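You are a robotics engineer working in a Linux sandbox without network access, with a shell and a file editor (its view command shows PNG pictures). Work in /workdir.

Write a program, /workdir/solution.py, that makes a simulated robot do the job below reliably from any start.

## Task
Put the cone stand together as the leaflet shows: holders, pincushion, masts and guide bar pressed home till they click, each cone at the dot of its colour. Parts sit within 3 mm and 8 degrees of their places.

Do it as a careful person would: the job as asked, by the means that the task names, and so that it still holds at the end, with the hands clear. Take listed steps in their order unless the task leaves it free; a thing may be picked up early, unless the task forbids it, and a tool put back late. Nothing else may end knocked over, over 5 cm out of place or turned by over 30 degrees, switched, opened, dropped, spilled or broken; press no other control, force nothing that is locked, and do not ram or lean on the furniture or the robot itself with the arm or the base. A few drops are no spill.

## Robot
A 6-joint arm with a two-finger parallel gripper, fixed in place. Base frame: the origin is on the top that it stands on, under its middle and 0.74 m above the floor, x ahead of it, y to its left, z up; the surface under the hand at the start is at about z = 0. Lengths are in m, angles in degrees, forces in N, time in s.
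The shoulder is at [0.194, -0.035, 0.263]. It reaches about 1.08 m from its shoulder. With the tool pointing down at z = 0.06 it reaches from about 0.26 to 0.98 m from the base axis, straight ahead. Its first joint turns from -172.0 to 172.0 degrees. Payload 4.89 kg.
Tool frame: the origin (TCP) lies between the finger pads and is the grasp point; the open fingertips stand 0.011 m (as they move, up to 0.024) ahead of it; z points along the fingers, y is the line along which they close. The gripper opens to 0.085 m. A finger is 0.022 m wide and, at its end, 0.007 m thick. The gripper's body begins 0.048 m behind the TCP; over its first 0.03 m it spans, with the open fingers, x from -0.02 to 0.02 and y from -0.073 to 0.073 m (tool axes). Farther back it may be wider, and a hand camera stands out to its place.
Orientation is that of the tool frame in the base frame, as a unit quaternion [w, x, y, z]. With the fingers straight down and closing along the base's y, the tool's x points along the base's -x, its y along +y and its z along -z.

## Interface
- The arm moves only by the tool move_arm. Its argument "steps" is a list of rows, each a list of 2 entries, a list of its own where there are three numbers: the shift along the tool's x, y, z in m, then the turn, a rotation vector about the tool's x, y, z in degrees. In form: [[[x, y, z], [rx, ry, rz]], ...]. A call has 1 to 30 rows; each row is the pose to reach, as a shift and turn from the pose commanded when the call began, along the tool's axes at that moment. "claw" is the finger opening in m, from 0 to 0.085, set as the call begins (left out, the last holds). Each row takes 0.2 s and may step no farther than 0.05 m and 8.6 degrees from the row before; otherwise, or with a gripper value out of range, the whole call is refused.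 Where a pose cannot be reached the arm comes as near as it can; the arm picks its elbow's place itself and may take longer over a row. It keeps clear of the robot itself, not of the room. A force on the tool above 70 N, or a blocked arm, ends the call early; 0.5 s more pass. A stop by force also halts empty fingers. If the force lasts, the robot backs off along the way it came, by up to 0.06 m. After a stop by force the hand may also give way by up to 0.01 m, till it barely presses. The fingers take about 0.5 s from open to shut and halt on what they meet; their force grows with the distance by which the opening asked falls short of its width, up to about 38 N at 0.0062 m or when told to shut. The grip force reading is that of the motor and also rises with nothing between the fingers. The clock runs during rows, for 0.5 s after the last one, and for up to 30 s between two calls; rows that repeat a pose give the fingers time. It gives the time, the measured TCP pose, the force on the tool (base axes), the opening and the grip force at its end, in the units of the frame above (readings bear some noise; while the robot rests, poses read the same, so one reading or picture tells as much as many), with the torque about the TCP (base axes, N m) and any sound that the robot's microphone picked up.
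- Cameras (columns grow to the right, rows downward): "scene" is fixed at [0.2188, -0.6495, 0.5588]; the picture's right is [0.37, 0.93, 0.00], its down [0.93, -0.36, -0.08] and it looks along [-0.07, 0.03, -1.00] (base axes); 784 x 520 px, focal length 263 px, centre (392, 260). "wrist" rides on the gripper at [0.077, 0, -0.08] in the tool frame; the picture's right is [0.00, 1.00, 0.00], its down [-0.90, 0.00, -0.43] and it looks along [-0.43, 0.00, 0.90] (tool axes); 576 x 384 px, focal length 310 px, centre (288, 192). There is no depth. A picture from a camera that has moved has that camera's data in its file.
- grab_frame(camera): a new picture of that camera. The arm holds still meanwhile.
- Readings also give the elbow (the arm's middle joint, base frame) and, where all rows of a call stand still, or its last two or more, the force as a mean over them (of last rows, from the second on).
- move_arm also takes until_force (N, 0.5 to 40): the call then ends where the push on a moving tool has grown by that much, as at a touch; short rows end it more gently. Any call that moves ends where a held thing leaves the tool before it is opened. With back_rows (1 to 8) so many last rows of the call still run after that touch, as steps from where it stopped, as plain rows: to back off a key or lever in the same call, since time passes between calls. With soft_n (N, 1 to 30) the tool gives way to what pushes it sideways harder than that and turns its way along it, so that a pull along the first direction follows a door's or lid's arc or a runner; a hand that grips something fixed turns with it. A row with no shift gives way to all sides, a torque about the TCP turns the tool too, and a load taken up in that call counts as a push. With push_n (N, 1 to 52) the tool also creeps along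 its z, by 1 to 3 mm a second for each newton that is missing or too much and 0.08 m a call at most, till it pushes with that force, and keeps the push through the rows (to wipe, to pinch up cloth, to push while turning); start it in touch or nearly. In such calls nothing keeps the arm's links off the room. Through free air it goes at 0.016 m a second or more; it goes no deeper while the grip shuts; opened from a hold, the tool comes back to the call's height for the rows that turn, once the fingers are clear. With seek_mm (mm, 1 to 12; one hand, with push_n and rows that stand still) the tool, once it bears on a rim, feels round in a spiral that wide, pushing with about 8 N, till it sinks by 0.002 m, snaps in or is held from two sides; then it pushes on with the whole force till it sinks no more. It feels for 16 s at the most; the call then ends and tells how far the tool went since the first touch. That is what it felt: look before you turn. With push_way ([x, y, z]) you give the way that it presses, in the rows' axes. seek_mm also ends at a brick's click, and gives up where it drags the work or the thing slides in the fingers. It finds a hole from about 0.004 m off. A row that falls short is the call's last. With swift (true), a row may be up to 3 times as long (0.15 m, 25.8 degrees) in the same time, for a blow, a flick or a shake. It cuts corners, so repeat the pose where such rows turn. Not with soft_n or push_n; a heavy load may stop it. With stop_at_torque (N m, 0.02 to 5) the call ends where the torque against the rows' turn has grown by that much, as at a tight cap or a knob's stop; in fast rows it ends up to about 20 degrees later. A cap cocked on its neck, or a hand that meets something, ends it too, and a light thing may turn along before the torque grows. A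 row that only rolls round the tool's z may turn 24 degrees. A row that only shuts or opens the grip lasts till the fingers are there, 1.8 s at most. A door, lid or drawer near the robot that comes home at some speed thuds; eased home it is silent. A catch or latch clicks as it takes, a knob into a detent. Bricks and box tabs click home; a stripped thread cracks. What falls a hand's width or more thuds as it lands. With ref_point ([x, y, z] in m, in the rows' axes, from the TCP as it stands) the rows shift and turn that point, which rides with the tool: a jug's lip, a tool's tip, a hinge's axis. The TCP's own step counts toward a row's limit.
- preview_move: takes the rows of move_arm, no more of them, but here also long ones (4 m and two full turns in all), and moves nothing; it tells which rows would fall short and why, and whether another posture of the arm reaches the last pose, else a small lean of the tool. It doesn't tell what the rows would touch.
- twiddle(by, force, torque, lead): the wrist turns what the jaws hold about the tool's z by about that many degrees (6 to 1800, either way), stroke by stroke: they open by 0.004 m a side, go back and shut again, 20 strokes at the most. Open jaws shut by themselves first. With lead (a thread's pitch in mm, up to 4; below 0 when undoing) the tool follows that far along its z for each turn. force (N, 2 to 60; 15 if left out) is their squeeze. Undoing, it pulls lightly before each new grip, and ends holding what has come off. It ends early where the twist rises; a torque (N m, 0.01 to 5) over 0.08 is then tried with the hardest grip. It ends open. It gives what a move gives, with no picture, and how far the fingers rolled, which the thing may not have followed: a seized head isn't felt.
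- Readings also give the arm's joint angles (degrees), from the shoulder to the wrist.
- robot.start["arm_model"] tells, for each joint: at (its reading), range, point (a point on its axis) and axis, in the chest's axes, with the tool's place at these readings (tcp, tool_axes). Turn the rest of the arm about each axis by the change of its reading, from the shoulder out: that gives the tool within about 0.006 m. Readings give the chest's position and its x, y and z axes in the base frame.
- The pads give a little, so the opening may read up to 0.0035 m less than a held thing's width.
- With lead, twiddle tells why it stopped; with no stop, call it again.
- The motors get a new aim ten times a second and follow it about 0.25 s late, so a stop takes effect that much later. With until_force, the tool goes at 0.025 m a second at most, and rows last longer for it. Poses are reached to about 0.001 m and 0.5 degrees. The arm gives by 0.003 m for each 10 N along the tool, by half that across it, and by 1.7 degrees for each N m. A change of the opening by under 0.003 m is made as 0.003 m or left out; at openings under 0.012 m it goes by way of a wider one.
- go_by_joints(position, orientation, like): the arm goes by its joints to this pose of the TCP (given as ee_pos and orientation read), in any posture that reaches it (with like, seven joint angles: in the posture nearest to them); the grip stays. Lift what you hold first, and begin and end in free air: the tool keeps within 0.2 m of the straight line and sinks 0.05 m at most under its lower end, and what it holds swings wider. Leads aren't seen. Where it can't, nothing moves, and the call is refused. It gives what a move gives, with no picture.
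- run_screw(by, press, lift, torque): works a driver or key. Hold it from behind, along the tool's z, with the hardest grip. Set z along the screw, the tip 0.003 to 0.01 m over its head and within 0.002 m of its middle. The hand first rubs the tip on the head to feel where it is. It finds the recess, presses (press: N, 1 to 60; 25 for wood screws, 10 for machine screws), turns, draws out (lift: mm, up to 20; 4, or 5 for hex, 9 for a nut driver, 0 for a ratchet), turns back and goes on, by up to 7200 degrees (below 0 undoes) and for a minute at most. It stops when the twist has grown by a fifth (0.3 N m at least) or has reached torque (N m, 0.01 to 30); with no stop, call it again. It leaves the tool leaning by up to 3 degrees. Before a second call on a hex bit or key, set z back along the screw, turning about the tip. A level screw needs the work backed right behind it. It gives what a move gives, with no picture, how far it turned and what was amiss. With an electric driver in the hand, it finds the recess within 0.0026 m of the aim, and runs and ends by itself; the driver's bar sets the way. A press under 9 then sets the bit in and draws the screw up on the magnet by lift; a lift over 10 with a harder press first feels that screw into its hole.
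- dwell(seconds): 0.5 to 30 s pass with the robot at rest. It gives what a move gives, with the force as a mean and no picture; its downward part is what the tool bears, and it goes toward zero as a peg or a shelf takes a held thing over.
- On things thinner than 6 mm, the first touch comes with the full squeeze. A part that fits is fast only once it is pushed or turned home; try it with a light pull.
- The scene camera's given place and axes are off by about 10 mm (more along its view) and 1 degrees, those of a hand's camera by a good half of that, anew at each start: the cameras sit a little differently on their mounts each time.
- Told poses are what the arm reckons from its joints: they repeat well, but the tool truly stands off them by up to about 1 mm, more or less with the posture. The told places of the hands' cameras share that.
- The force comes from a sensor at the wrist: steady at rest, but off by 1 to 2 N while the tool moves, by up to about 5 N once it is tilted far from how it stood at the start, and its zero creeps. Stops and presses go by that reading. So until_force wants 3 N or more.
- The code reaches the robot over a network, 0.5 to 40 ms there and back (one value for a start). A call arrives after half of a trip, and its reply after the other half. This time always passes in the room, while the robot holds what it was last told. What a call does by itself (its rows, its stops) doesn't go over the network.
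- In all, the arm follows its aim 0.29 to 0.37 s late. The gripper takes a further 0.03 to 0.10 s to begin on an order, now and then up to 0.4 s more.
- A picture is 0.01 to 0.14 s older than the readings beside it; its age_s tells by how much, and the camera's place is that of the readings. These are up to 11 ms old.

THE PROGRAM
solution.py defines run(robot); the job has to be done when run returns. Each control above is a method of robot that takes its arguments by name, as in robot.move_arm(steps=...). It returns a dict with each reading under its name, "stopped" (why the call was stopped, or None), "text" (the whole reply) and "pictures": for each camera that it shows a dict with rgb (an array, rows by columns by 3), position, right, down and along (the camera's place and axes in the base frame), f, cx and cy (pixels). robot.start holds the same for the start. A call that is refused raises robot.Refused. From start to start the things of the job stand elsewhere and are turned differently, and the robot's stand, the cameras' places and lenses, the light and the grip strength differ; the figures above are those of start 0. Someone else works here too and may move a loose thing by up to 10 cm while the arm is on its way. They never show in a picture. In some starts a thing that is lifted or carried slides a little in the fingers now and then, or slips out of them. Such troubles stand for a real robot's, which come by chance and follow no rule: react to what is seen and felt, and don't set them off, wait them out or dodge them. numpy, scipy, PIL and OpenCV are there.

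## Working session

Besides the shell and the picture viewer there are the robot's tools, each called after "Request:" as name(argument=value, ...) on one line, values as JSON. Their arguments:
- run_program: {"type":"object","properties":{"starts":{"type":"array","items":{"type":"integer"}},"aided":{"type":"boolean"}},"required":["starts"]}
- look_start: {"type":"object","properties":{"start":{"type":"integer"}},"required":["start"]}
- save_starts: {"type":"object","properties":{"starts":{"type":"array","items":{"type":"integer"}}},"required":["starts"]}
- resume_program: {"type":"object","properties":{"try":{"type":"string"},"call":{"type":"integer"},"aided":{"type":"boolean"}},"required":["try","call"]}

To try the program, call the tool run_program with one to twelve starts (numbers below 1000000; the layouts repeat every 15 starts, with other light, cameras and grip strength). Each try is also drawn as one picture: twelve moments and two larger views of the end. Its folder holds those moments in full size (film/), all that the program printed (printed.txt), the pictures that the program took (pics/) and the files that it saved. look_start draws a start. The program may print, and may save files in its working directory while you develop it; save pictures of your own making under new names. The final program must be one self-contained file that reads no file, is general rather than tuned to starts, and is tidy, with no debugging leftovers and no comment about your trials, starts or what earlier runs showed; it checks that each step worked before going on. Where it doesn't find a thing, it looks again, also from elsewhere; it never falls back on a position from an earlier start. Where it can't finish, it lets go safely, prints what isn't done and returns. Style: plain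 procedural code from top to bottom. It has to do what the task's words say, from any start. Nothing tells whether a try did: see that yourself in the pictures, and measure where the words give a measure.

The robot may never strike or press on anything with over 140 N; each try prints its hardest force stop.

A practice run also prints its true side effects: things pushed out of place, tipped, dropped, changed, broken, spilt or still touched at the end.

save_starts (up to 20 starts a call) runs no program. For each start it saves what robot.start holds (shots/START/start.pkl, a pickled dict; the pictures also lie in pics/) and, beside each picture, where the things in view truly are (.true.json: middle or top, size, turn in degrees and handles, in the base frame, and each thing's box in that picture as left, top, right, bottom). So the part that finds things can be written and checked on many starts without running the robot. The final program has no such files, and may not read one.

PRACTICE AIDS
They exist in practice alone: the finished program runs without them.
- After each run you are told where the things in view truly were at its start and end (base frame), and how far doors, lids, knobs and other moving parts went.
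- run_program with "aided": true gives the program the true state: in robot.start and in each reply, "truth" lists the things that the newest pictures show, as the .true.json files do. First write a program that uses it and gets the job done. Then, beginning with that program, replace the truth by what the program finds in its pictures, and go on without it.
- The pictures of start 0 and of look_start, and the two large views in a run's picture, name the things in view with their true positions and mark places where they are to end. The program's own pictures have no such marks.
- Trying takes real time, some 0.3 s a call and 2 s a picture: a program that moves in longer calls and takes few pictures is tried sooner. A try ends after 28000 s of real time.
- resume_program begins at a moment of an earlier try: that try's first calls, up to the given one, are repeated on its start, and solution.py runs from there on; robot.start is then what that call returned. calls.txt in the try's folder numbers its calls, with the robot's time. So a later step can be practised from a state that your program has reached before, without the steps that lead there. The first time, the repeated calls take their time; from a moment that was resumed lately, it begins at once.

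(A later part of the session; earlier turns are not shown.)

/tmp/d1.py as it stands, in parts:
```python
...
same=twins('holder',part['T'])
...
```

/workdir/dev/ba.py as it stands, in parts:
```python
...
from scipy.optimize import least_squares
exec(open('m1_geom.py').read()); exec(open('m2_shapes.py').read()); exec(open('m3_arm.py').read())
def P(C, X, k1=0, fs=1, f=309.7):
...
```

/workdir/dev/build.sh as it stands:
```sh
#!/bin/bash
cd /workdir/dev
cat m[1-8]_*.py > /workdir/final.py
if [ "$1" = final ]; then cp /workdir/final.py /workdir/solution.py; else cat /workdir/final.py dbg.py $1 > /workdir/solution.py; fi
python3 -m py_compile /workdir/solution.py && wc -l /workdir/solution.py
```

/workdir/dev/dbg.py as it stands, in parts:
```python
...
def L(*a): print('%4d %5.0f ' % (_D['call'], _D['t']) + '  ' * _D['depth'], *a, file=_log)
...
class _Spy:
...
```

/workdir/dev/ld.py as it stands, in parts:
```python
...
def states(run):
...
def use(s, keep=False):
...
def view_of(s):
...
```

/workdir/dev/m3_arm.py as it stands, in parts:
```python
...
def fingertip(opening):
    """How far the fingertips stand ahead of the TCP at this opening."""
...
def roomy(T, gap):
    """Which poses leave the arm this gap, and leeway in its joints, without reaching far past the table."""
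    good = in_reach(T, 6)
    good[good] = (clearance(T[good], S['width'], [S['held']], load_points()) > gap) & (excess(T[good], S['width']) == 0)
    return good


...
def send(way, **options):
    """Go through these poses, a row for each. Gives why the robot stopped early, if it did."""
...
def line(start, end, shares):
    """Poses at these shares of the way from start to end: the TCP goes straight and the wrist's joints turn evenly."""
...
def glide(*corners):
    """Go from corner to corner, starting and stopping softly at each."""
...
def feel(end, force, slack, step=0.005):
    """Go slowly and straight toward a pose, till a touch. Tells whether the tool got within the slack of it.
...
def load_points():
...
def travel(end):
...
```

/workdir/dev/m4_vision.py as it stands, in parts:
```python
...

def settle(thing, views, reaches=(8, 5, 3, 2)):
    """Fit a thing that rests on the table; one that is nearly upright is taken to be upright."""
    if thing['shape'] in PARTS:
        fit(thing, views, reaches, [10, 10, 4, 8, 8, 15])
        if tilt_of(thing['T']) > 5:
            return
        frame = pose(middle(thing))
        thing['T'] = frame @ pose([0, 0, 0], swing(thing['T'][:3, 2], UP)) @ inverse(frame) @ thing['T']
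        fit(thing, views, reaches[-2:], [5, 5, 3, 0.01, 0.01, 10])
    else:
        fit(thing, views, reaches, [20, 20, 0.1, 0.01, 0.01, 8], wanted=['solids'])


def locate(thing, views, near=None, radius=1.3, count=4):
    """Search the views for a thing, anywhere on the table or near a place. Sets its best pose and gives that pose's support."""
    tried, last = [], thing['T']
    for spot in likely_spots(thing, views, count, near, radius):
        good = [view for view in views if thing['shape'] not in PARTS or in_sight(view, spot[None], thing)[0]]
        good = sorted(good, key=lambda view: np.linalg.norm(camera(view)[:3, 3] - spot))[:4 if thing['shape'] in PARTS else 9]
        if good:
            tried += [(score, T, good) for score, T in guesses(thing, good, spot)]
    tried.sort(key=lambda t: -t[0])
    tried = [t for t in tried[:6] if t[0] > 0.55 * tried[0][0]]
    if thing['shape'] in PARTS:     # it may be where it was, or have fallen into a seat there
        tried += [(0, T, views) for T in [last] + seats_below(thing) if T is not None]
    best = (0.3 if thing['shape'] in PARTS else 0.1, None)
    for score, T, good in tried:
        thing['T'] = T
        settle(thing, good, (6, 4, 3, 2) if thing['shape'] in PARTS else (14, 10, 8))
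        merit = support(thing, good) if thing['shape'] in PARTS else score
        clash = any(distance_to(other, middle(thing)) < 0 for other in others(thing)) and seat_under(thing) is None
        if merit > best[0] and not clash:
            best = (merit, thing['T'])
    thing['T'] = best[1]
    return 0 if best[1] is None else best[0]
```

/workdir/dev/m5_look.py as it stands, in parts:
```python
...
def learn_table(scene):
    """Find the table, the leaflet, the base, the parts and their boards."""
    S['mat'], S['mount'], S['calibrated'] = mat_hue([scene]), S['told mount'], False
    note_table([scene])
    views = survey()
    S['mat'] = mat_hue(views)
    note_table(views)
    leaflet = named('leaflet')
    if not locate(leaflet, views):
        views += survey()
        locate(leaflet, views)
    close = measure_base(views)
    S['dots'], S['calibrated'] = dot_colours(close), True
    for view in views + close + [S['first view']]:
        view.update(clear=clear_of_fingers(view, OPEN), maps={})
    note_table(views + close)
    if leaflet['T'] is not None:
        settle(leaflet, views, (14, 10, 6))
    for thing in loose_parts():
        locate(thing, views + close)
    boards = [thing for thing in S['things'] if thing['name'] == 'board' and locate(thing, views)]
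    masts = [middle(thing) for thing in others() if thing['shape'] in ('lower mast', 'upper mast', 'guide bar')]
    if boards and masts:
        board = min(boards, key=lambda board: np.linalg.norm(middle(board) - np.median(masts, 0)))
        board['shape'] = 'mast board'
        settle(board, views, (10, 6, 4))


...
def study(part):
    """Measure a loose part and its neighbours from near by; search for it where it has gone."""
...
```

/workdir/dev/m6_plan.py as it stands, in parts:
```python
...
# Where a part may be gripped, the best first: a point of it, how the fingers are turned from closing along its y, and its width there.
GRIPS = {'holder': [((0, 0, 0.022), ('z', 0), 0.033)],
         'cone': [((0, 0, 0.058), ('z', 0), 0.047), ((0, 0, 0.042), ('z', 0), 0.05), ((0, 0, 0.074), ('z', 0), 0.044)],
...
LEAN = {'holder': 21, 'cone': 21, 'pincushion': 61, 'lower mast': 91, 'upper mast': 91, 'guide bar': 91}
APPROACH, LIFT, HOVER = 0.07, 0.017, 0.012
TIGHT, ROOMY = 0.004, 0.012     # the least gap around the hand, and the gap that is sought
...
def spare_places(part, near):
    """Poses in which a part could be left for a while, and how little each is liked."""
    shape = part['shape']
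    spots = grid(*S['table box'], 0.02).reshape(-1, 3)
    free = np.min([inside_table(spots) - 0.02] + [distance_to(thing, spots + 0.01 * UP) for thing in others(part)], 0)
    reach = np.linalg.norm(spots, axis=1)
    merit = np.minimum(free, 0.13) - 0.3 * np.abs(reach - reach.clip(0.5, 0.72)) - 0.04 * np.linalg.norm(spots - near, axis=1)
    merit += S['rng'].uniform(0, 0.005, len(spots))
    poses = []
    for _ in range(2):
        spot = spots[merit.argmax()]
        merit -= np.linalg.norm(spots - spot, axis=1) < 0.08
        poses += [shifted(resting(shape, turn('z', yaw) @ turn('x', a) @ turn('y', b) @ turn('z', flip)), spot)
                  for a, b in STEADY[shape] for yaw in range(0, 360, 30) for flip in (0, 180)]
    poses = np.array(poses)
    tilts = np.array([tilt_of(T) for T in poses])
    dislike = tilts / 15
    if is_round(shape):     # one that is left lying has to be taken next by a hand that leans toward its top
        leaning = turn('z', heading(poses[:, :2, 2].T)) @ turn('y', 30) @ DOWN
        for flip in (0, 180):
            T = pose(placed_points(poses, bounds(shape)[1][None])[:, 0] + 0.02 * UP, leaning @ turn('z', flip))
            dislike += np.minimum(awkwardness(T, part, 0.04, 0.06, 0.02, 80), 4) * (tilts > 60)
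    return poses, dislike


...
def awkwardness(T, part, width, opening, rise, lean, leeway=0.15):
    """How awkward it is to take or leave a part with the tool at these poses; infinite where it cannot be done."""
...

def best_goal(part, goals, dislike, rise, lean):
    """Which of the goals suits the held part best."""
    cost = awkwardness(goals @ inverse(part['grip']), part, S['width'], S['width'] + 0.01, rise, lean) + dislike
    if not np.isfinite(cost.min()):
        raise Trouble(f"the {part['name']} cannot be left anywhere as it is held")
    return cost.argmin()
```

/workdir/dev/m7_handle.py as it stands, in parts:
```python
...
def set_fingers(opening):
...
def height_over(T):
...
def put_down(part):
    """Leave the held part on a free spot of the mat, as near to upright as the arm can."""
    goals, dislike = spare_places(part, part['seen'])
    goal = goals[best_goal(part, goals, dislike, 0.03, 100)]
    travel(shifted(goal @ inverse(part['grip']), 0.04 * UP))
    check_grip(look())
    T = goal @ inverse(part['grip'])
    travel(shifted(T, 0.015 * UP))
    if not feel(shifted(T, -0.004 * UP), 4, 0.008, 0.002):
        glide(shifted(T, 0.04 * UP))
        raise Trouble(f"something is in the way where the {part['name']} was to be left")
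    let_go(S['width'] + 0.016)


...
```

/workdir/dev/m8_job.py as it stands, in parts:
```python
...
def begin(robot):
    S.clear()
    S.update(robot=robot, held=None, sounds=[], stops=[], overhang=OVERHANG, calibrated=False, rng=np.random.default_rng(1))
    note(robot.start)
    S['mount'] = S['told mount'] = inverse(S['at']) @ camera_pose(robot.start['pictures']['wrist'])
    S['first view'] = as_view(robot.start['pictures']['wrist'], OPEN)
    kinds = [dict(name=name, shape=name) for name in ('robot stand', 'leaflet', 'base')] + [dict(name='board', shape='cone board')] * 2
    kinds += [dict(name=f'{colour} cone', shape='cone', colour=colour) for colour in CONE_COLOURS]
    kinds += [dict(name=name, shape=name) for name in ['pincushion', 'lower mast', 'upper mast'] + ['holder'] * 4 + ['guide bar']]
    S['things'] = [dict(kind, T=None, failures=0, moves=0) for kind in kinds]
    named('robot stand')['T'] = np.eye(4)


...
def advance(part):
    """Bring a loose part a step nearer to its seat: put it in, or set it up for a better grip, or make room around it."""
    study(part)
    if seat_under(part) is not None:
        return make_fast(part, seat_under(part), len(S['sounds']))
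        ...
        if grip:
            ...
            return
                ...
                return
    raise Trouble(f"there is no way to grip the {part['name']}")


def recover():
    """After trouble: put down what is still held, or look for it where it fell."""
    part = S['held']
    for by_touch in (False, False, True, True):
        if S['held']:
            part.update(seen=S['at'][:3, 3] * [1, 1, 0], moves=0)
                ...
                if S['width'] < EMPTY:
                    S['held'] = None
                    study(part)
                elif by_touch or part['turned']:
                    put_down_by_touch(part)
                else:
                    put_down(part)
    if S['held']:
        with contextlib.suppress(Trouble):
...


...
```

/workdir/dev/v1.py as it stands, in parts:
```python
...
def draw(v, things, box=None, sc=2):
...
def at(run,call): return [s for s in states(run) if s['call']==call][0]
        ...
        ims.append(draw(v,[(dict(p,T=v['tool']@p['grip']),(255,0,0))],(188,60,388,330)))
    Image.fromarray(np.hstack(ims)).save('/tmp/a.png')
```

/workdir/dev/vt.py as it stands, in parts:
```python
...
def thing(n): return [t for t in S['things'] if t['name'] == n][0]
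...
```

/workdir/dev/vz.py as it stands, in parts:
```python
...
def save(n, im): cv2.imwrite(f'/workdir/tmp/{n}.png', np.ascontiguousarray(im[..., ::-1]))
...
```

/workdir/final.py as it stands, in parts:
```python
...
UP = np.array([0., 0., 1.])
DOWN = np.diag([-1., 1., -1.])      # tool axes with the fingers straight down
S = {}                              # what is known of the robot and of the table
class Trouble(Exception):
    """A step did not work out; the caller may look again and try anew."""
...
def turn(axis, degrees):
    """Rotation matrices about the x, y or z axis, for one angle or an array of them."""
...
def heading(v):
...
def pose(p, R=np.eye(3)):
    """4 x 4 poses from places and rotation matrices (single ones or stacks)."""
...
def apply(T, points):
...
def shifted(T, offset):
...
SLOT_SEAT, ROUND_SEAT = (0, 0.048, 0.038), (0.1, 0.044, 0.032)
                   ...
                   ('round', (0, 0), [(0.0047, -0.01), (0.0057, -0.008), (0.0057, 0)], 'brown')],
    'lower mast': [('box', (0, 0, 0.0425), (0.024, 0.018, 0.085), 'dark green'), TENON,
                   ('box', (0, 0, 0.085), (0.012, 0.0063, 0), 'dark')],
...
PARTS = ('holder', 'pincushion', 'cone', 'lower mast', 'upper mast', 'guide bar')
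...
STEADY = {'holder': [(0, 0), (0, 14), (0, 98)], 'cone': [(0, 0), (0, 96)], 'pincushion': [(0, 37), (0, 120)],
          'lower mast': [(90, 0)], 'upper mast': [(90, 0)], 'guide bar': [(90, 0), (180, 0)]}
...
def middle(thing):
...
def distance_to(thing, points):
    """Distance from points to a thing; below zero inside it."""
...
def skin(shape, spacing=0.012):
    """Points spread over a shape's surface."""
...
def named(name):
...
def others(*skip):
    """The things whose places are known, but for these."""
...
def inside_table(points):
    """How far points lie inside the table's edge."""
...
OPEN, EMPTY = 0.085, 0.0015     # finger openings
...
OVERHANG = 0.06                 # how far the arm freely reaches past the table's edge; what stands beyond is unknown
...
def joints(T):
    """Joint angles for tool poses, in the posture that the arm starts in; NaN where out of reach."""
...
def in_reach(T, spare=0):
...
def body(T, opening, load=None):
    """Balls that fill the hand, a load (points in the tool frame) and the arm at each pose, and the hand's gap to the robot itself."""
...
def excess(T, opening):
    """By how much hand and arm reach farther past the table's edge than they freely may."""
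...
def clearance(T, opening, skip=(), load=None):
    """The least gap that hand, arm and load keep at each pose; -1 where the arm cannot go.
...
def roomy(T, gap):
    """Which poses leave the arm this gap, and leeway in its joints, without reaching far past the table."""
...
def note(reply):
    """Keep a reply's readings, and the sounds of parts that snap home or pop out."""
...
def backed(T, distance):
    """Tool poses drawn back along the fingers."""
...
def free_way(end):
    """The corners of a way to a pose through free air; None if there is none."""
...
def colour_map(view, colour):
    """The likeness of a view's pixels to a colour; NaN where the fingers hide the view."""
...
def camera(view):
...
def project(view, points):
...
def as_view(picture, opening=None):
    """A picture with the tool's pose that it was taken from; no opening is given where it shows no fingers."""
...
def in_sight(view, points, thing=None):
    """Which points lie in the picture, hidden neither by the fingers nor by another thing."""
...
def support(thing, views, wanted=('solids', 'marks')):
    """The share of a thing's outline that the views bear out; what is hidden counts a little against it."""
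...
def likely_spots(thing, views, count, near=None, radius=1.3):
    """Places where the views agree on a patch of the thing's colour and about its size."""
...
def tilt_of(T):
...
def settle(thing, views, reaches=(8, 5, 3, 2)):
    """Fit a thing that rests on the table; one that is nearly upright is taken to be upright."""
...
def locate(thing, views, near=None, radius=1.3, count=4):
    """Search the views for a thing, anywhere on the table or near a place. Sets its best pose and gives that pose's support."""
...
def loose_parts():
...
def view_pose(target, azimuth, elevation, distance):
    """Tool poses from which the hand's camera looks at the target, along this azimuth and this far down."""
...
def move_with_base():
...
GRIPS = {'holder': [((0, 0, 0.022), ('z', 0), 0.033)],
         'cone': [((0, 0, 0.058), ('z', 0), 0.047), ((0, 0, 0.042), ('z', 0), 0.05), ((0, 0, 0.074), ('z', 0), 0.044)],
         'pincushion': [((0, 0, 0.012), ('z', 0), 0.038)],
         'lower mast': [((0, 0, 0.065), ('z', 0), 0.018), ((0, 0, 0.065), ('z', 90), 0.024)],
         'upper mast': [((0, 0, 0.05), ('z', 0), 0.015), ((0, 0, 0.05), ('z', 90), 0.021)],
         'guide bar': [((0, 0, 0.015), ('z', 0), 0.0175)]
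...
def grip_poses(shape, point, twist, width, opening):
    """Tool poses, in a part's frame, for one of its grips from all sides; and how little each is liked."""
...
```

```bash
cd /workdir/dev; cat > /tmp/d2.py <<'E'
exec(open('v1.py').read().split("if __name__")[0])
s=states('017_start12')[-1]; v=use(s); print(s['call'])
for t in S['things']: print(t['name'], None if t['T'] is None else (np.round(middle(t),3), round(tilt_of(t['T']))), t['failures'], t['moves'], 'seat' in t)
p=named('lower mast'); p['seat']=pose(SLOT_SEAT); move_with_base(); S['held']=None
S['at']=backed(shifted(S['at'],[0,0,0.1173-S['at'][2,3]]),0.07); S['width']=OPEN
print(S['at'], joints(S['at']), clearance(S['at'],OPEN), excess(S['at'],OPEN))
part=named('upper mast'); target=middle(part)
azimuth, elevation, far = np.array(list(itertools.product(np.arange(0, 360, 20) + 5, (82, 66, 52), (1, 1.25, 1.6)))).T
T = view_pose(target, azimuth, elevation, far * 0.2)
good=roomy(T,0.02); print(good.sum(), in_reach(T,6).sum())
for t in T[good][:5]: print(t[:3,3], joints(t), free_way(t) is not None)
E
python3 /tmp/d2.py; tail -40 /workdir/runs/017_start12/log.txt | head -22 | cut -c1-200
```

```text
322
robot stand (array([ 0.015, -0.04 ,  0.5  ]), 0) 0 0 False
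leaflet (array([ 0.012, -0.48 ,  0.133]), 63) 0 0 False
base (array([ 0.275, -0.473,  0.042]), 0) 0 0 False
board (array([ 0.246, -0.165,  0.01 ]), 0) 0 0 False
board (array([ 0.259, -0.765,  0.005]), 0) 0 0 False
red cone (array([ 0.289, -0.578,  0.071]), 0) 0 0 True
yellow cone (array([ 0.294, -0.509,  0.071]), 0) 0 0 True
green cone (array([ 0.3  , -0.441,  0.071]), 0) 0 0 True
blue cone (array([ 0.306, -0.372,  0.071]), 0) 0 0 True
pincushion (array([ 0.24 , -0.37 ,  0.043]), 0) 0 0 True
lower mast None 0 0 False
upper mast (array([ 0.231, -0.105,  0.048]), 0) 0 0 False
holder (array([ 0.289, -0.578,  0.044]), 0) 0 0 True
holder (array([ 0.294, -0.509,  0.044]), 0) 0 1 True
holder (array([ 0.3  , -0.441,  0.044]), 0) 0.3 0 True
holder (array([ 0.306, -0.372,  0.044]), 0) 0 1 True
guide bar (array([ 0.156, -0.165,  0.024]), 0) 0 0 False
[[ 0.0811  0.9966 -0.0174  0.2283]
 [ 0.9805 -0.0829 -0.178  -0.4547]
 [-0.1788 -0.0026 -0.9839  0.1862]
 [ 0.      0.      0.      1.    ]] [-84.7265   6.9063 128.3082 145.3367  91.9314   9.8426] [0.0582] [0.]
0 85
 312   644    take lower mast tool tilt 10 at [-2.  0. 55.] open 0.034 gap 55.1 excess 0 q [-72.  -0. 152. 149. 100. 108.]
 313   649      . {'claw': 0.034} [ 0.258  -0.2263  0.1551] F [1.  0.3 0. ] w 0.034
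 316   654      . {'until_force': 6.0} [ 0.2344 -0.2246  0.0979] F [0.9 0.2 0.2] w 0.034
 317   655      . {'claw': 0.0} [ 0.2344 -0.2247  0.098 ] F [ 0.   0.7 -0.3] w 0.018
 318   656    put_in lower mast
 322   668        check_grip shift [ 0.6  0.  -0.2] turn [ 0.  -0.3 -0. ] support 0.70 at [ 0.227 -0.469  0.115] tilt 1 err [-0.1 -0.2 -0.2] tilt 0.6/0 yaw 0.3
 322   668        base_stayed -> True at [ 0.276 -0.473  0.042] tilt 0 err [-0.3 -0.5  0.2] tilt 0.0/0 yaw 0.3 xy [ 275.6892 -473.4802]
 323   670      line_up -> home [ 0.2279 -0.4679  0.1172] tilt 10
 324   672      . {'until_force': 4.0} [ 0.2278 -0.4677  0.1185] F [0.4 0.7 1.1] w 0.018 stopped in row 6: touch
 325   673      . {'push_n': 10.0} [ 0.2278 -0.468   0.1184] F [ 0.1  3.  11.7] w 0.018
 326   674      . {'push_n': 17.0} [ 0.2279 -0.4681  0.1183] F [-0.2  4.  16.8] w 0.018
 327   675      . {'push_n': 24.0} [ 0.228  -0.4684  0.1181] F [-0.7  6.  24.7] w 0.018
 328   676      . {'push_n': 31.0} [ 0.228  -0.4677  0.1173] F [-0.8  7.5 30.3] w 0.018 heard: snap
 329   678      . {'claw': 0.03} [ 0.228  -0.4677  0.1172] F [-0.2  1.3  1.5] w 0.03
 330   680    put_in -> done
 330   680  advance ==== upper mast (failures 0)
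 331   681      . {'claw': 0.085} [ 0.2288 -0.4564  0.1753] F [0.1 0.4 0.5] w 0.0848
 331   681      TROUBLE in study there is no place to look from
 331   681  recover 
 331   681  advance ==== upper mast (failures 1)
 331   681      TROUBLE in study there is no place to look from
 331   681  recover 
```

```bash
cd /workdir/dev; cat >> /tmp/d2.py <<'E'
g=in_reach(T,6); print(np.sort(clearance(T[g],OPEN))[::-1][:20]); c=clearance(T[g],OPEN); print(excess(T[g],OPEN)[c>0.02])
print(S['table box']); print(inside_table(np.array([[0.23,-0.1,0],[0.3,0,0],[0.4,0,0],[0.3,0.05,0],[0.5,-0.1,0]])))
E
python3 /tmp/d2.py | tail -8; cat >> /tmp/d1.py <<'E'
for t in others(part):
    T0=t['T']; t['T']=None
    G,c=grip_poses('holder',*GRIPS['holder'][0],0.049)
    print(t['name'], clearance(same[:,None]@G,0.049,[part]).max(), heading(T0[:3,0])); t['T']=T0
print(heading(part['T'][:3,2]))
E
python3 /tmp/d1.py | tail -18
```

```text
 [ 0.      0.      0.      1.    ]] [-84.7265   6.9063 128.3082 145.3367  91.9314   9.8426] [0.0582] [0.]
0 85
[0.0639 0.0628 0.0622 0.0615 0.0613 0.0611 0.0608 0.0608 0.0606 0.0597 0.0595 0.059  0.059  0.0589 0.0587 0.0587 0.0587 0.0584 0.0581 0.0581]
[0.0126 0.0601 0.1028 0.0264 0.0779 0.1196 0.1061 0.1442 0.1575 0.1759 0.1722 0.1754 0.1123 0.1009 0.2129 0.1636 0.158  0.1563 0.1359 0.0277 0.0241 0.0115 0.1607 0.1402 0.0298 0.0273 0.015  0.1503
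 0.0396 0.0395 0.0281 0.1653 0.0626 0.0527 0.0995 0.0917 0.1469 0.1393 0.1159 0.0152 0.06   0.1004 0.0073 0.0514 0.0932 0.0066 0.0515 0.094 ]
[[-0.09 -1.07]
 [ 0.67  0.09]]
[0.1449 0.09   0.09   0.04   0.17  ]
0.001147649739850174
robot stand 0.005048407586108553 0.0
leaflet 0.005048407586108553 88.01303492695298
base 0.005048407586108553 28.786219685388023
board 0.005048407586108553 89.99272574880234
board 0.029113975683472425 105.4543865643602
red cone 0.005048407586108553 -0.7360975004704546
yellow cone 0.005048407586108553 -3.7524821095103738
green cone 0.005048407586108553 2.600924942102081
blue cone 0.005048407586108553 0.33395957319906805
pincushion 0.005048407586108553 14.458182617699292
lower mast 0.005048407586108553 72.40211715114096
upper mast 0.005048407586108553 15.662072082064594
holder 0.005048407586108553 -166.21378031479682
holder 0.005048407586108553 -1.21378031495406
holder 0.005048407586108553 -106.2137803143461
guide bar 0.005048407586108553 105.40454321191724
26.88873356491051
```

```bash
cd /workdir/dev; grep -c "T=None" /workdir/runs/01[67]_start*/log.txt; cat > /tmp/d3.py <<'E'
exec(open('v1.py').read().split("if __name__")[0])
ss=states('017_start7'); first=[s for s in ss if s['call']<=34]; nxt=[s for s in ss if s['call']>34][0]
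use(nxt); views=[view_of(s) for s in first]
m=named('lower mast'); m['T']=None
truth=pose([0.277,-0.231,0.019],turn('z',-164))
print(likely_spots(m,views,6))
ims=[]
for v,s in zip(views,first):
    uv=project(v,apply(truth,[0,0,0.04]))
    vis=in_sight(v,apply(truth,[[0,0,0.04]]),m)[0]
    print(s['call'],uv,vis, np.linalg.norm(camera(v)[:3,3]-truth[:3,3]))
    if vis:
        u,w=np.clip(uv.astype(int),[60,60],[516,324])
        ims.append(np.vstack([cv2.resize(v['rgb'][w-60:w+60,u-60:u+60].astype(np.uint8),None,fx=2,fy=2), cv2.resize(np.repeat(np.nan_to_num(colour_map(v,'dark green')[w-60:w+60,u-60:u+60].astype(np.float32),nan=0.3)[...,None]*255,3,2).astype(np.uint8),None,fx=2,fy=2)]))
Image.fromarray(np.hstack(ims)).save('/tmp/a.png')
print(locate(m,views), m['T'])
m['T']=truth; print([round(support(m,[v]),2) for v in views])
E
python3 /tmp/d3.py
```

```text
/workdir/runs/016_start0/log.txt:0
/workdir/runs/016_start1/log.txt:0
/workdir/runs/016_start2/log.txt:0
/workdir/runs/016_start6/log.txt:0
/workdir/runs/017_start10/log.txt:0
/workdir/runs/017_start11/log.txt:0
/workdir/runs/017_start12/log.txt:0
/workdir/runs/017_start13/log.txt:0
/workdir/runs/017_start14/log.txt:0
/workdir/runs/017_start3/log.txt:0
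/workdir/runs/017_start4/log.txt:1
/workdir/runs/017_start5/log.txt:0
/workdir/runs/017_start7/log.txt:1
/workdir/runs/017_start8/log.txt:0
/workdir/runs/017_start9/log.txt:0
[array([ 0.253 , -0.8935,  0.016 ]), array([ 0.172, -0.907,  0.016]), array([ 0.1675, -0.0295,  0.016 ]), array([ 0.028 , -0.7315,  0.016 ]), array([0.1765, 0.0155, 0.016 ]), array([ 0.118, -0.241,  0.016])]
2 [545.1484 383.8703] False 0.6667597781468433
4 [433.4563 501.8753] False 0.7562996246844591
6 [506.6304 -51.3223] False 0.555527498341587
8 [-273.6133 -982.5892] False 0.6283061007037918
10 [   0.4404 -126.7348] False 0.6428322702734071
12 [-26.2569 307.1692] False 0.7197290591317018
14 [247.1629 298.2231] True 0.5406341658915136
16 [293.0376 273.9786] True 0.49196936614550796
18 [212.551  113.8785] True 0.4499092369020065
20 [336.2252 203.9272] True 0.45190062947797577
22 [ 725.4362 -242.2598] False 0.31636759414490934
24 [-275.1961  -18.9731] False 0.31629727846293376
26 [126.9129 359.7353] False 0.46066257010882655
29 [532.0467 327.5607] False 0.433538247123288
31 [401.4875 523.5668] False 0.40419132014097947
34 [  298.3827 -1085.2421] False 0.23913737016548337
0 None
[np.float64(0.0), np.float64(0.0), np.float64(0.0), np.float64(0.0), np.float64(0.0), np.float64(0.06), np.float64(0.54), np.float64(0.64), np.float64(0.48), np.float64(0.36), np.float64(0.0), np.float64(0.0), np.float64(0.0), np.float64(0.19), np.float64(0.0), np.float64(0.0)]
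```

View /tmp/a.png

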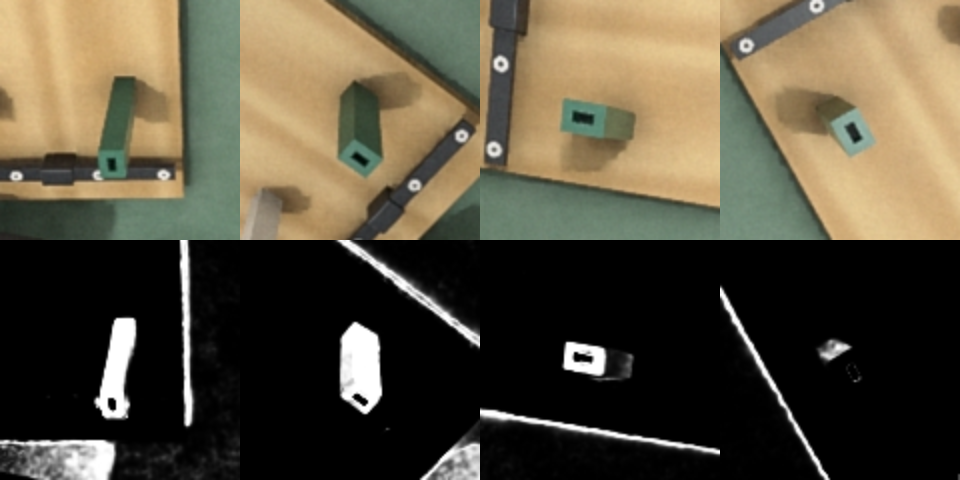

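```bash
cd /workdir/dev; grep "T=None" /workdir/runs/017_start4/log.txt; cat > /tmp/d3.py <<'E'
exec(open('v1.py').read().split("if __name__")[0])
import glob
for run in sorted(glob.glob('/workdir/runs/01[67]_start*')):
    run=run.split('/')[-1]
    ss=states(run); first=[s for s in ss if 'learn_table' in s['where']]; nxt=ss[len(first)]
    use(nxt); views=[view_of(s) for s in first]
    truth={}
    for s in first:
        for u in s['truth']: truth[u['name']]=np.array(u['centre'])
    out=[]
    for nm,tn in (('lower mast','green lower mast'),('upper mast','white upper mast'),('guide bar','thread guide bar')):
        m=named(nm); T0=m['T']; m['T']=None
        spots=likely_spots(m,views,30)
        r=[k for k,p in enumerate(spots) if np.linalg.norm((p-truth[tn])[:2])<(0.012 if nm!='guide bar' else 0.02)]
        out.append((nm,r[:2])); m['T']=T0
    print(run,out,flush=True)
E
python3 /tmp/d3.py
```

```text
            lower mast   T=None
016_start0 [('lower mast', [1]), ('upper mast', [0]), ('guide bar', [0, 2])]
016_start1 [('lower mast', [1]), ('upper mast', [0]), ('guide bar', [0])]
016_start2 [('lower mast', [0]), ('upper mast', [0]), ('guide bar', [0, 1])]
016_start6 [('lower mast', [0]), ('upper mast', [0]), ('guide bar', [1])]
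017_start10 [('lower mast', [0]), ('upper mast', [0]), ('guide bar', [0])]
017_start11 [('lower mast', [1]), ('upper mast', [0]), ('guide bar', [0])]
017_start12 [('lower mast', [0]), ('upper mast', [0]), ('guide bar', [2])]
017_start13 [('lower mast', [0]), ('upper mast', [0]), ('guide bar', [0, 4])]
017_start14 [('lower mast', [0]), ('upper mast', [0]), ('guide bar', [1, 3])]
017_start3 [('lower mast', [0, 3]), ('upper mast', [0]), ('guide bar', [0, 2])]
017_start4 [('lower mast', [4, 13]), ('upper mast', [0]), ('guide bar', [0])]
017_start5 [('lower mast', [0]), ('upper mast', [0]), ('guide bar', [0])]
017_start7 [('lower mast', [12]), ('upper mast', [0]), ('guide bar', [0])]
017_start8 [('lower mast', [0]), ('upper mast', [0]), ('guide bar', [0])]
017_start9 [('lower mast', [2]), ('upper mast', [0]), ('guide bar', [0])]
```

```bash
cd /workdir/dev; cat > /tmp/d4.py <<'E'
exec(open('v1.py').read().split("if __name__")[0])
ss=states('017_start7'); print([s['call'] for s in ss if 55<s['call']<90])
s=at('017_start7',63); use(s); views=[view_of(x) for x in ss if x['call'] in (61,63)]
part=min([t for t in loose_parts() if t['shape']=='holder'],key=lambda t:np.linalg.norm(middle(t)-[0.354,-0.75,0.024]))
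T0=part['T']; print(middle(part),tilt_of(T0),support(part,views))
settle(part,views,(6,4,3,2)); T1=part['T']; print(middle(part),tilt_of(T1),support(part,views))
print(locate(part,views,middle(part),0.02,2),middle(part),tilt_of(part['T'])); T2=part['T']
ims=[]
for v in views:
    u,w=project(v,middle(part)).astype(int)
    ims.append(draw(v,[(dict(part,T=T0),(255,0,0)),(dict(part,T=T2),(0,0,255))],(u-60,w-60,u+60,w+60),4))
Image.fromarray(np.hstack(ims)).save('/tmp/a.png')
E
python3 /tmp/d4.py
```

```text
[61, 63, 66, 72, 78, 84]
[ 0.3548 -0.7505  0.0233] 98.63164217928642 0.5710453703743976
[ 0.3547 -0.7499  0.0232] 98.93226322920955 0.6561644474569862
0.656797778898101 [ 0.3537 -0.7483  0.0263] 109.48586101382475
```

View /tmp/a.png

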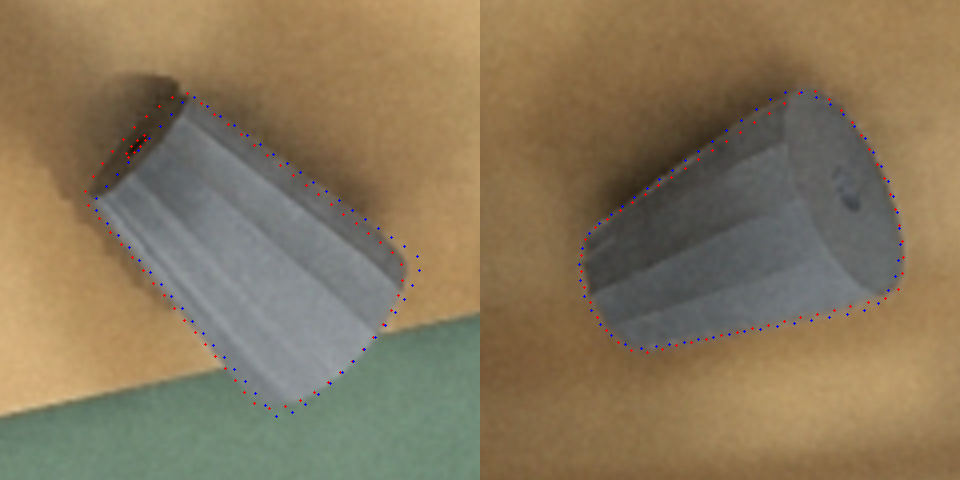

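```bash
cd /workdir/dev; mkdir -p old17; cp m[1-8]_*.py old17/; python3 - <<'E'
import re
def sub(f,a,b):
    s=open(f).read(); assert s.count(a)==1,(f,a,s.count(a)); open(f,'w').write(s.replace(a,b))
sub('m3_arm.py','''    """Which poses leave the arm this gap, and leeway in its joints, without reaching far past the table."""
    good = in_reach(T, 6)
    good[good] = (clearance(T[good], S['width'], [S['held']], load_points()) > gap) & (excess(T[good], S['width']) == 0)
    return good
''','''    """Which poses leave the arm this gap, and leeway in its joints. Where few keep over the table, the next best count too."""
    good = in_reach(T, 6)
    good[good] = clearance(T[good], S['width'], [S['held']], load_points()) > gap
    beyond = excess(T[good], S['width'])
    good[good] = beyond <= min(np.sort(beyond)[:8].max(initial=0), 0.1)
    return good
''')
sub('m4_vision.py','''        merit = support(thing, good) if thing['shape'] in PARTS else score
''','''        merit = support(thing, good) - 0.04 * leans(thing) if thing['shape'] in PARTS else score
''')
sub('m4_vision.py','''def settle(thing''','''def leans(part):
    """Whether a part is tilted as it could only be by leaning on something."""
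    return all(abs(tilt_of(part['T']) - sum(rest)) > 5 for rest in [(0, 0)] + STEADY[part['shape']])


def settle(thing''')
sub('m5_look.py','''    for thing in loose_parts():
        locate(thing, views + close)
''','''    for count, thing in itertools.product((4, 20), loose_parts()):
        if thing['T'] is None:
            locate(thing, views + close, count=count)
''')
sub('m6_plan.py',"""GRIPS = {'holder': [((0, 0, 0.022), ('z', 0), 0.033)],""","""GRIPS = {'holder': [((0, 0, 0.022), ('z', 0), 0.033), ((0, 0, 0.022), ('x', 90), 0.044)],""")
sub('m6_plan.py','''    free = np.min([inside_table(spots) - 0.02] + [distance_to(thing, spots + 0.01 * UP) for thing in others(part)], 0)
''','''    free = np.min([inside_table(spots) - 0.02] + [distance_to(thing, spots + 0.01 * UP) for thing in others(part)]
                  + [np.linalg.norm(spots - spot, axis=1) for spot in S['blocked']], 0)
''')
sub('m6_plan.py','''def best_goal(''','''def open_side(part):
    """The level direction in which a part gets farthest from the things around it and from the table's edge."""
    ways = turn('z', np.arange(0, 360, 15))[:, :, 0]
    points = apply(part['T'], skin(part['shape'])) + 0.025 * ways[:, None]
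    gaps = np.array([inside_table(points) - 0.03] + [distance_to(thing, points) for thing in others(part)])
    return ways[np.exp(-gaps.clip(-0.02) / 0.015).sum((0, 2)).argmin()]


def best_goal(''')
sub('m7_handle.py','''    if not feel(shifted(T, -0.004 * UP), 4, 0.008, 0.002):
        glide(shifted(T, 0.04 * UP))
''','''    feel(shifted(T, -0.004 * UP), 4, 0.008, 0.002)
    if height_over(T) > 0.011:
        S['blocked'].append(goal[:3, 3])
        glide(shifted(T, 0.04 * UP))
''')
open('m7_handle.py','a').write('''

def draw_out(part):
    """Lay the shut fingers on a part that lies where it cannot be gripped, and roll or slide it toward open room."""
    centre, way = middle(part), open_side(part)
    column = centre + np.arange(0, 0.06, 0.0005)[:, None] * UP
    top = column[distance_to(part, column).clip(0)[::-1].argmin() * -1 - 1]
    axes = turn('z', heading(way) + np.arange(0, 360, 30)) @ DOWN
    T = backed(pose(top - 0.004 * way, axes), fingertip(0))
    cost = np.maximum(*(awkwardness(poses, part, 0, 0, 0.03, 10) for poses in (T, shifted(T, 0.03 * way)))) - np.abs(axes[:, :, 0] @ way)
    if not np.isfinite(cost.min()):
        raise Trouble(f"there is no way to get at the {part['name']}")
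    T = T[cost.argmin()]
    set_fingers(0)
    travel(backed(T, 0.03))
    if feel(backed(T, -0.005), 4, 0.012, 0.002):
        send(line(S['at'], shifted(S['at'], 0.03 * way), np.linspace(0, 1, 11)[1:]), push_n=4)
    glide(backed(S['at'], APPROACH))
''')
sub('m8_job.py','''    raise Trouble(f"there is no way to grip the {part['name']}")
''','''    if tilt_of(part['T']) > 20:
        draw_out(part)
    raise Trouble(f"the {part['name']} could not be gripped where it was")
''')
sub('m8_job.py',"sounds=[], stops=[],","sounds=[], stops=[], blocked=[],")
sub('m8_job.py','''                    S['held'] = None
                    study(part)
''','''                    S['held'] = None
''')
sub('m8_job.py','''        S['held'] = None


def assemble''','''        S['held'] = None
    if part and part['T'] is None:
        with contextlib.suppress(Trouble):
            study(part)


def assemble''')
sub('m8_job.py','''                recover()
''','''                recover()
                if int(part['failures']) == 5:      # it may have been mistaken for something else: search the whole table
                    part['T'] = None
                    part.pop('seen', None)
''')
sub('ld.py',"stops=[],","stops=[],blocked=[],")
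E
grep -n "stops=" p4.py; ./build.sh; python3 /tmp/d1.py | sed -n 18,26p; python3 /tmp/d2.py | sed -n 22,30p; python3 /tmp/d4.py; cat x2.py
```

```text
1747 /workdir/solution.py
0.6074408595635638 [ 0.4418 -0.2479  0.0148] 99.76024691650811
[[ 0.53   -0.31    0.    ]
 [ 0.5111 -0.0391  0.0176]] 0.0
True
0 inf
0.005048407586108553
0 inf
0.001147649739850174
robot stand 0.005048407586108553 0.0
 [ 0.      0.      0.      1.    ]] [-84.7265   6.9063 128.3082 145.3367  91.9314   9.8426] [0.0582] [0.]
8 85
[ 0.2586 -0.1073  0.1464] [-48.277  -16.9846 151.2551 123.815  103.6722 -52.0202] True
[ 0.2578 -0.0977  0.1464] [-44.058  -19.7886 154.1864 128.1031 105.9866 -68.1732] True
[ 0.2806 -0.1325  0.1862] [-57.2052 -19.3372 143.6939 112.4324  94.821  158.2985] True
[ 0.3163 -0.1567  0.2414] [-54.2178 -16.7367 132.7037 103.8123  94.1977 161.2293] True
[ 0.329  -0.1244  0.2414] [-45.8603 -17.4829 133.4844 104.9232  96.55   149.7755] True
[0.0639 0.0628 0.0622 0.0615 0.0613 0.0611 0.0608 0.0608 0.0606 0.0597 0.0595 0.059  0.059  0.0589 0.0587 0.0587 0.0587 0.0584 0.0581 0.0581]
[0.0126 0.0601 0.1028 0.0264 0.0779 0.1196 0.1061 0.1442 0.1575 0.1759 0.1722 0.1754 0.1123 0.1009 0.2129 0.1636 0.158  0.1563 0.1359 0.0277 0.0241 0.0115 0.1607 0.1402 0.0298 0.0273 0.015  0.1503
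[61, 63, 66, 72, 78, 84]
[ 0.3548 -0.7505  0.0233] 98.63164217928642 0.5710453703743976
[ 0.3547 -0.7499  0.0232] 98.93226322920955 0.6561644474569862
0.6567239227704809 [ 0.3547 -0.7499  0.0232] 98.98265678460713


def run(robot):
    R = _Spy(robot)
    S.clear(); S.update(robot=R, held=None, sounds=[]); note(robot.start)
    hover = S['at'].copy(); home = shifted(hover, -0.02 * UP); B = turn('z', 140)
    def rep(tag):
        t = [u for u in robot.grab_frame(camera='wrist')['truth'] if 'bar' in u['name']][0]
        L(tag, 'tool off', np.round(B.T @ (S['at'][:3, 3] - home[:3, 3]) * 1000, 1), 'bar', t['centre'], t['tilt'], t['yaw'], t['foot_top_z'])
    down = lambda: (-S['at'][2, :3]).tolist()
    rep('start')
    for push, dx, dy in [(3, 0, 0.0012), (3, 0.0015, -0.001), (3, -0.0015, -0.0015), (2, 0.001, 0.0015), (5, -0.001, 0.0015), (8, 0.001, -0.0015)]:
        try:
            off = B @ [dx, dy, 0]
            glide(shifted(hover, off))
            L('==== push', push, dx, dy)
            feel(shifted(home, off + 0.004 * UP), 3, 0.012, 0.002)
            rep('touch')
            r = note(R.move_arm(steps=[[[0, 0, 0], [0, 0, 0]]] * 3, push_n=push, seek_mm=3, push_way=down()))
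            L(r['text'][:300].replace('\n', ' | ') if 0 else '')
            rep('seek')
            glide(shifted(S['at'], UP * (hover[2, 3] - S['at'][2, 3])))
            rep('up')
        except Trouble as e: L('trouble', e)
```

```bash
cd /workdir/dev; python3 - <<'E'
def sub(f,a,b):
    s=open(f).read(); assert s.count(a)==1,(f,a,s.count(a)); open(f,'w').write(s.replace(a,b))
sub('m7_handle.py',"column[distance_to(part, column).clip(0)[::-1].argmin() * -1 - 1]","column[distance_to(part, column) < 0][-1]")
E
cat > mkres.py <<'E'
# mkres.py RUN CALL body.py -> /tmp/res.py : experiment that starts with the state at that grab_frame call
import sys
exec(open('v1.py').read().split("if __name__")[0])
s=at(sys.argv[1],int(sys.argv[2])); s.pop('file'); s.pop('truth')
dots=eval(re.findall(r"learn_table -> (\(.*\))",open(f'/workdir/runs/{sys.argv[1]}/log.txt').read())[0])
open('/tmp/res.py','w').write(f'''
def run(robot):
    s = pickle.loads({pickle.dumps(s)!r})
    R = _Spy(robot); _D['call'] = s['call']
    S.clear(); S.update(robot=R, mount=s['mount'], width=s['width'], mat=s['mat'], table=s['table'][0], things=s['things'], held=s['held'], calibrated=True,
        rng=np.random.default_rng(0), sounds=[], stops=[], blocked=[], overhang=OVERHANG, dots={dots!r})
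    S['told mount'] = s['told']; S['table box'] = s['table'][1]
    S['first view'] = as_view(R.grab_frame(camera='wrist')['pictures']['wrist'], OPEN); note(R.dwell(seconds=0.5))
'''+''.join('    '+l for l in open(sys.argv[3])))
E
cat > /tmp/b1.py <<'E'
named('lower mast')['T'] = pose([0.277, -0.231, 0.019], turn('z', -164))
part = [t for t in loose_parts() if t['shape'] == 'holder'][0]
for p in (part, part, named('pincushion')):
    study(p); L('open side', heading(open_side(p)))
    draw_out(p)
    study(p)
E
./build.sh; python3 mkres.py 017_start7 208 /tmp/b1.py && ./build.sh /tmp/res.py
```

```text
1747 /workdir/solution.py
1761 /workdir/solution.py
```

Request:
resume_program(try="017_start7", call=208, aided=true)

```text
start 7: the program ran to its end; ended at 551 s after 44 calls; force stops 0; side effects: none; picture: runs/018_start7/film.png
truly, at the start (base frame, m): cone stand base middle [0.338, -0.508, 0.042], turned 29.0 degrees; red overlock cone middle [0.16, -0.717, 0.058], turned -180.0 degrees; yellow overlock cone middle [0.266, -0.846, 0.058], turned -95.0 degrees; green overlock cone middle [0.183, -0.864, 0.058], turned 157.0 degrees; blue overlock cone middle [0.235, -0.717, 0.058], turned -180.0 degrees; cone holder middle [0.354, -0.75, 0.024], turned 158.0 degrees; cone holder middle [0.391, -0.677, 0.024], turned -42.0 degrees; cone holder middle [0.349, -0.888, 0.019], turned -27.0 degrees; cone holder middle [0.298, -0.699, 0.031], turned -180.0 degrees; green lower mast middle [0.277, -0.231, 0.055], turned -164.0 degrees; white upper mast middle [0.245, -0.115, 0.048], turned -164.0 degrees; thread guide bar middle [0.189, -0.193, 0.024], turned 106.0 degrees; pink pincushion middle [0.427, -0.146, 0.02], turned 30.0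 degrees; cone stand leaflet middle [-0.012, -0.499, 0.133], turned 88.0 degrees; cone board middle [0.26, -0.765, 0.005], turned 90.0 degrees
truly, at the end (base frame, m): cone stand base middle [0.338, -0.508, 0.042], turned 29.0 degrees; red overlock cone middle [0.16, -0.717, 0.058], turned -180.0 degrees; yellow overlock cone middle [0.266, -0.846, 0.058], turned -95.0 degrees; green overlock cone middle [0.183, -0.864, 0.058], turned 157.0 degrees; blue overlock cone middle [0.235, -0.717, 0.058], turned -180.0 degrees; cone holder middle [0.379, -0.511, 0.045], turned -81.0 degrees; cone holder middle [0.439, -0.477, 0.044], turned -111.0 degrees; cone holder middle [0.441, -0.247, 0.014], turned 118.0 degrees; cone holder middle [0.258, -0.577, 0.044], turned 179.0 degrees; green lower mast middle [0.277, -0.23, 0.055], turned -164.0 degrees; white upper mast middle [0.245, -0.115, 0.048], turned -164.0 degrees; thread guide bar middle [0.189, -0.193, 0.024], turned 106.0 degrees; pink pincushion middle [0.453, -0.137, 0.02], turned -176.0 degrees; mast board middle [0.276, -0.169, 0.01], turned 106.0 degrees
```

```bash
cd /workdir/dev; cut -c1-200 /workdir/runs/018_start7/log.txt; cat /workdir/runs/018_start7/printed.txt | tail -5
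```

```text
 210   467  . {'seconds': 0.5} [ 0.4486 -0.2749  0.1092] F [-0.2 -0.5  0.5] w 0.0851
 214   472  study -> holder at [ 0.442 -0.248  0.015] tilt 100 err [-0.4  0.4 -0.2] tilt 99.7/99
 214   472  open side -45.000000000000014
 215   475  . {'claw': 0.0} [ 0.4132 -0.2547  0.1099] F [ 0.3 -0.3  0.7] w 0.0
 217   482  . {'until_force': 4.0} [ 0.439  -0.2449  0.0552] F [-0.3 -0.7  1.6] w 0.0 stopped in row 17: touch
 218   485  . {'push_n': 4.0} [ 0.4594 -0.2661  0.0504] F [-0.5 -0.4  0.9] w 0.0
 220   488    . {'claw': 0.085} [ 0.46   -0.2662  0.1203] F [-0.3 -0.3  0.3] w 0.0848
 224   495  study -> holder at [ 0.441 -0.247  0.014] tilt 101 err [0.2 0.2 0.2] tilt 100.9/99
 228   502  study -> holder at [ 0.441 -0.247  0.014] tilt 99 err [0.1 0.5 0.4] tilt 99.1/99
 228   502  open side -45.000000000000014
 229   504  . {'claw': 0.0} [ 0.438  -0.2423  0.1126] F [-0.8 -0.6  0.4] w 0.0
 231   510  . {'until_force': 4.0} [ 0.4384 -0.2437  0.055 ] F [-0.6 -0.6  1. ] w 0.0 stopped in row 17: touch
 232   512  . {'push_n': 4.0} [ 0.4598 -0.265   0.0496] F [-0.3 -0.4  0.4] w 0.0
 234   516    . {'claw': 0.085} [ 0.4596 -0.2646  0.1204] F [-0.3 -0.4  0.3] w 0.0848
 238   522  study -> holder at [ 0.441 -0.247  0.015] tilt 100 err [-0.1  0.4  0.7] tilt 100.1/99
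 242   529  study -> pincushion at [ 0.427 -0.146  0.019] tilt 35 err [ 0.1 -0.2 -0.8] tilt 35.5/37
 242   529  open side 14.999999999999998
 243   532  . {'claw': 0.0} [ 0.3982 -0.1451  0.115 ] F [-0.4 -0.1  0.4] w 0.0
 245   538  . {'until_force': 4.0} [ 0.4232 -0.1472  0.0648] F [-0.6 -0.7  1.2] w 0.0 stopped in row 17: touch
 246   541  . {'push_n': 4.0} [ 0.4525 -0.1396  0.0642] F [-0.5 -0.7  1.2] w 0.0
 248   544    . {'claw': 0.085} [ 0.4517 -0.1399  0.1332] F [-0.5 -0.6  0.2] w 0.0848
 252   550  study -> pincushion at [ 0.453 -0.136  0.019] tilt 117 err [ 0.2  0.6 -0.6] tilt 116.9/117
```

```bash
cd /workdir/dev; python3 - <<'E'
import re
s=open('m7_handle.py').read(); s=s[:s.index('\n\ndef draw_out')]
s+='''

def shove(part):
    """Push a part that lies where it cannot be gripped toward open room, with the shut fingers."""
    start, end = best_shove(part)
    set_fingers(0)
    travel(backed(start, APPROACH))
    if feel(start, 4, 0.003):
        feel(end, 6, 0.02)
    glide(backed(S['at'], APPROACH))
'''
open('m7_handle.py','w').write(s)
s=open('m6_plan.py').read(); a=s.index('def open_side'); b=s.index('def best_goal')
s=s[:a]+'''def best_shove(part):
    """The tool's poses at the start and the end of a push that takes a part away from the things around it and from the table's edge."""
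    points, centre = apply(part['T'], skin(part['shape'])), middle(part)
    pushes, costs = [], []
    for azimuth in range(0, 360, 15):
        way = turn('z', azimuth)[:, 0]
        moved = points + SHOVE * way * np.array([0.3, 1])[:, None, None]
        gaps = np.array([inside_table(moved) - 0.03] + [distance_to(thing, moved) for thing in others(part)])
        crowding = np.exp(-gaps.clip(-0.02) / 0.015).mean((1, 2)).sum()
        back = ((centre - points) @ way).max()
        for height, spin in itertools.product((-0.004, 0.002, 0.008), (0, 90, 180, 270)):
            T = backed(pose(centre - (back + 0.017) * way + height * UP, turn('z', azimuth + spin) @ DOWN), fingertip(0))
            pushes.append([shifted(T, length * way) for length in (0, SHOVE / 2, SHOVE + 0.006)])
            costs.append(10 * crowding + 100 * height + S['rng'].uniform(0, 0.1 + 0.2 * part['failures']))
    costs += awkwardness(np.array(pushes), part, 0, 0, 0, 10).max(1) / 2
    if not np.isfinite(costs.min()):
        raise Trouble(f"there is no way to get at the {part['name']}")
    return pushes[costs.argmin()][::2]


'''+s[b:]
s=s.replace("APPROACH, LIFT, HOVER = 0.07, 0.017, 0.012","APPROACH, LIFT, HOVER, SHOVE = 0.07, 0.017, 0.012, 0.035")
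open('m6_plan.py','w').write(s)
s=open('m8_job.py').read(); s=s.replace('draw_out(part)','shove(part)'); open('m8_job.py','w').write(s)
E
cat > /tmp/b1.py <<'E'
named('lower mast')['T'] = pose([0.277, -0.231, 0.019], turn('z', -164))
part = [t for t in loose_parts() if t['shape'] == 'holder'][0]
for p in (part, part, named('pincushion')):
    study(p); a, b = best_shove(p); L('shove', a[:3, 3], b[:3, 3], heading(a[:3, 0]))
    shove(p)
    study(p)
E
./build.sh; python3 mkres.py 017_start7 208 /tmp/b1.py && ./build.sh /tmp/res.py; cat > /tmp/d5.py <<'E'
exec(open('v1.py').read().split("if __name__")[0])
s=at('017_start7',208); v=use(s)
part=[t for t in loose_parts() if t['shape']=='holder'][0]
t=time.time(); print(best_shove(part), time.time()-t)
E
python3 /tmp/d5.py
```

```text
1751 /workdir/solution.py
1765 /workdir/solution.py
[array([[-0.2588,  0.9659,  0.    ,  0.4008],
       [ 0.9659,  0.2588,  0.    , -0.2581],
       [ 0.    ,  0.    , -1.    ,  0.035 ],
       [ 0.    ,  0.    ,  0.    ,  1.    ]]), array([[-0.2588,  0.9659,  0.    ,  0.4404],
       [ 0.9659,  0.2588,  0.    , -0.2475],
       [ 0.    ,  0.    , -1.    ,  0.035 ],
       [ 0.    ,  0.    ,  0.    ,  1.    ]])] 0.4503805637359619
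```

Request:
resume_program(try="017_start7", call=208, aided=true)

```text
start 7: the program ran to its end; ended at 560 s after 46 calls; force stops 0; side effects: none; picture: runs/019_start7/film.png
truly, at the start (base frame, m): cone stand base middle [0.338, -0.508, 0.042], turned 29.0 degrees; red overlock cone middle [0.16, -0.717, 0.058], turned -180.0 degrees; yellow overlock cone middle [0.266, -0.846, 0.058], turned -95.0 degrees; green overlock cone middle [0.183, -0.864, 0.058], turned 157.0 degrees; blue overlock cone middle [0.235, -0.717, 0.058], turned -180.0 degrees; cone holder middle [0.354, -0.75, 0.024], turned 158.0 degrees; cone holder middle [0.391, -0.677, 0.024], turned -42.0 degrees; cone holder middle [0.349, -0.888, 0.019], turned -27.0 degrees; cone holder middle [0.298, -0.699, 0.031], turned -180.0 degrees; green lower mast middle [0.277, -0.231, 0.055], turned -164.0 degrees; white upper mast middle [0.245, -0.115, 0.048], turned -164.0 degrees; thread guide bar middle [0.189, -0.193, 0.024], turned 106.0 degrees; pink pincushion middle [0.427, -0.146, 0.02], turned 30.0 degrees; cone stand leaflet middle [-0.012, -0.499, 0.133], turned 88.0 degrees; cone board middle [0.26, -0.765, 0.005], turned 90.0 degrees
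truly, at the end (base frame, m): cone stand base middle [0.338, -0.508, 0.042], turned 29.0 degrees; red overlock cone middle [0.16, -0.717, 0.058], turned -180.0 degrees; yellow overlock cone middle [0.266, -0.846, 0.058], turned -95.0 degrees; green overlock cone middle [0.183, -0.864, 0.058], turned 157.0 degrees; blue overlock cone middle [0.235, -0.717, 0.058], turned -180.0 degrees; cone holder middle [0.379, -0.511, 0.045], turned -81.0 degrees; cone holder middle [0.439, -0.477, 0.044], turned -111.0 degrees; cone holder middle [0.479, -0.254, 0.014], turned 137.0 degrees; cone holder middle [0.258, -0.577, 0.044], turned 179.0 degrees; green lower mast middle [0.277, -0.23, 0.055], turned -164.0 degrees; white upper mast middle [0.245, -0.115, 0.048], turned -164.0 degrees; thread guide bar middle [0.189, -0.193, 0.024], turned 106.0 degrees; pink pincushion middle [0.431, -0.146, 0.019], turned 29.0 degrees; mast board middle [0.276, -0.169, 0.01], turned 106.0 degrees
```

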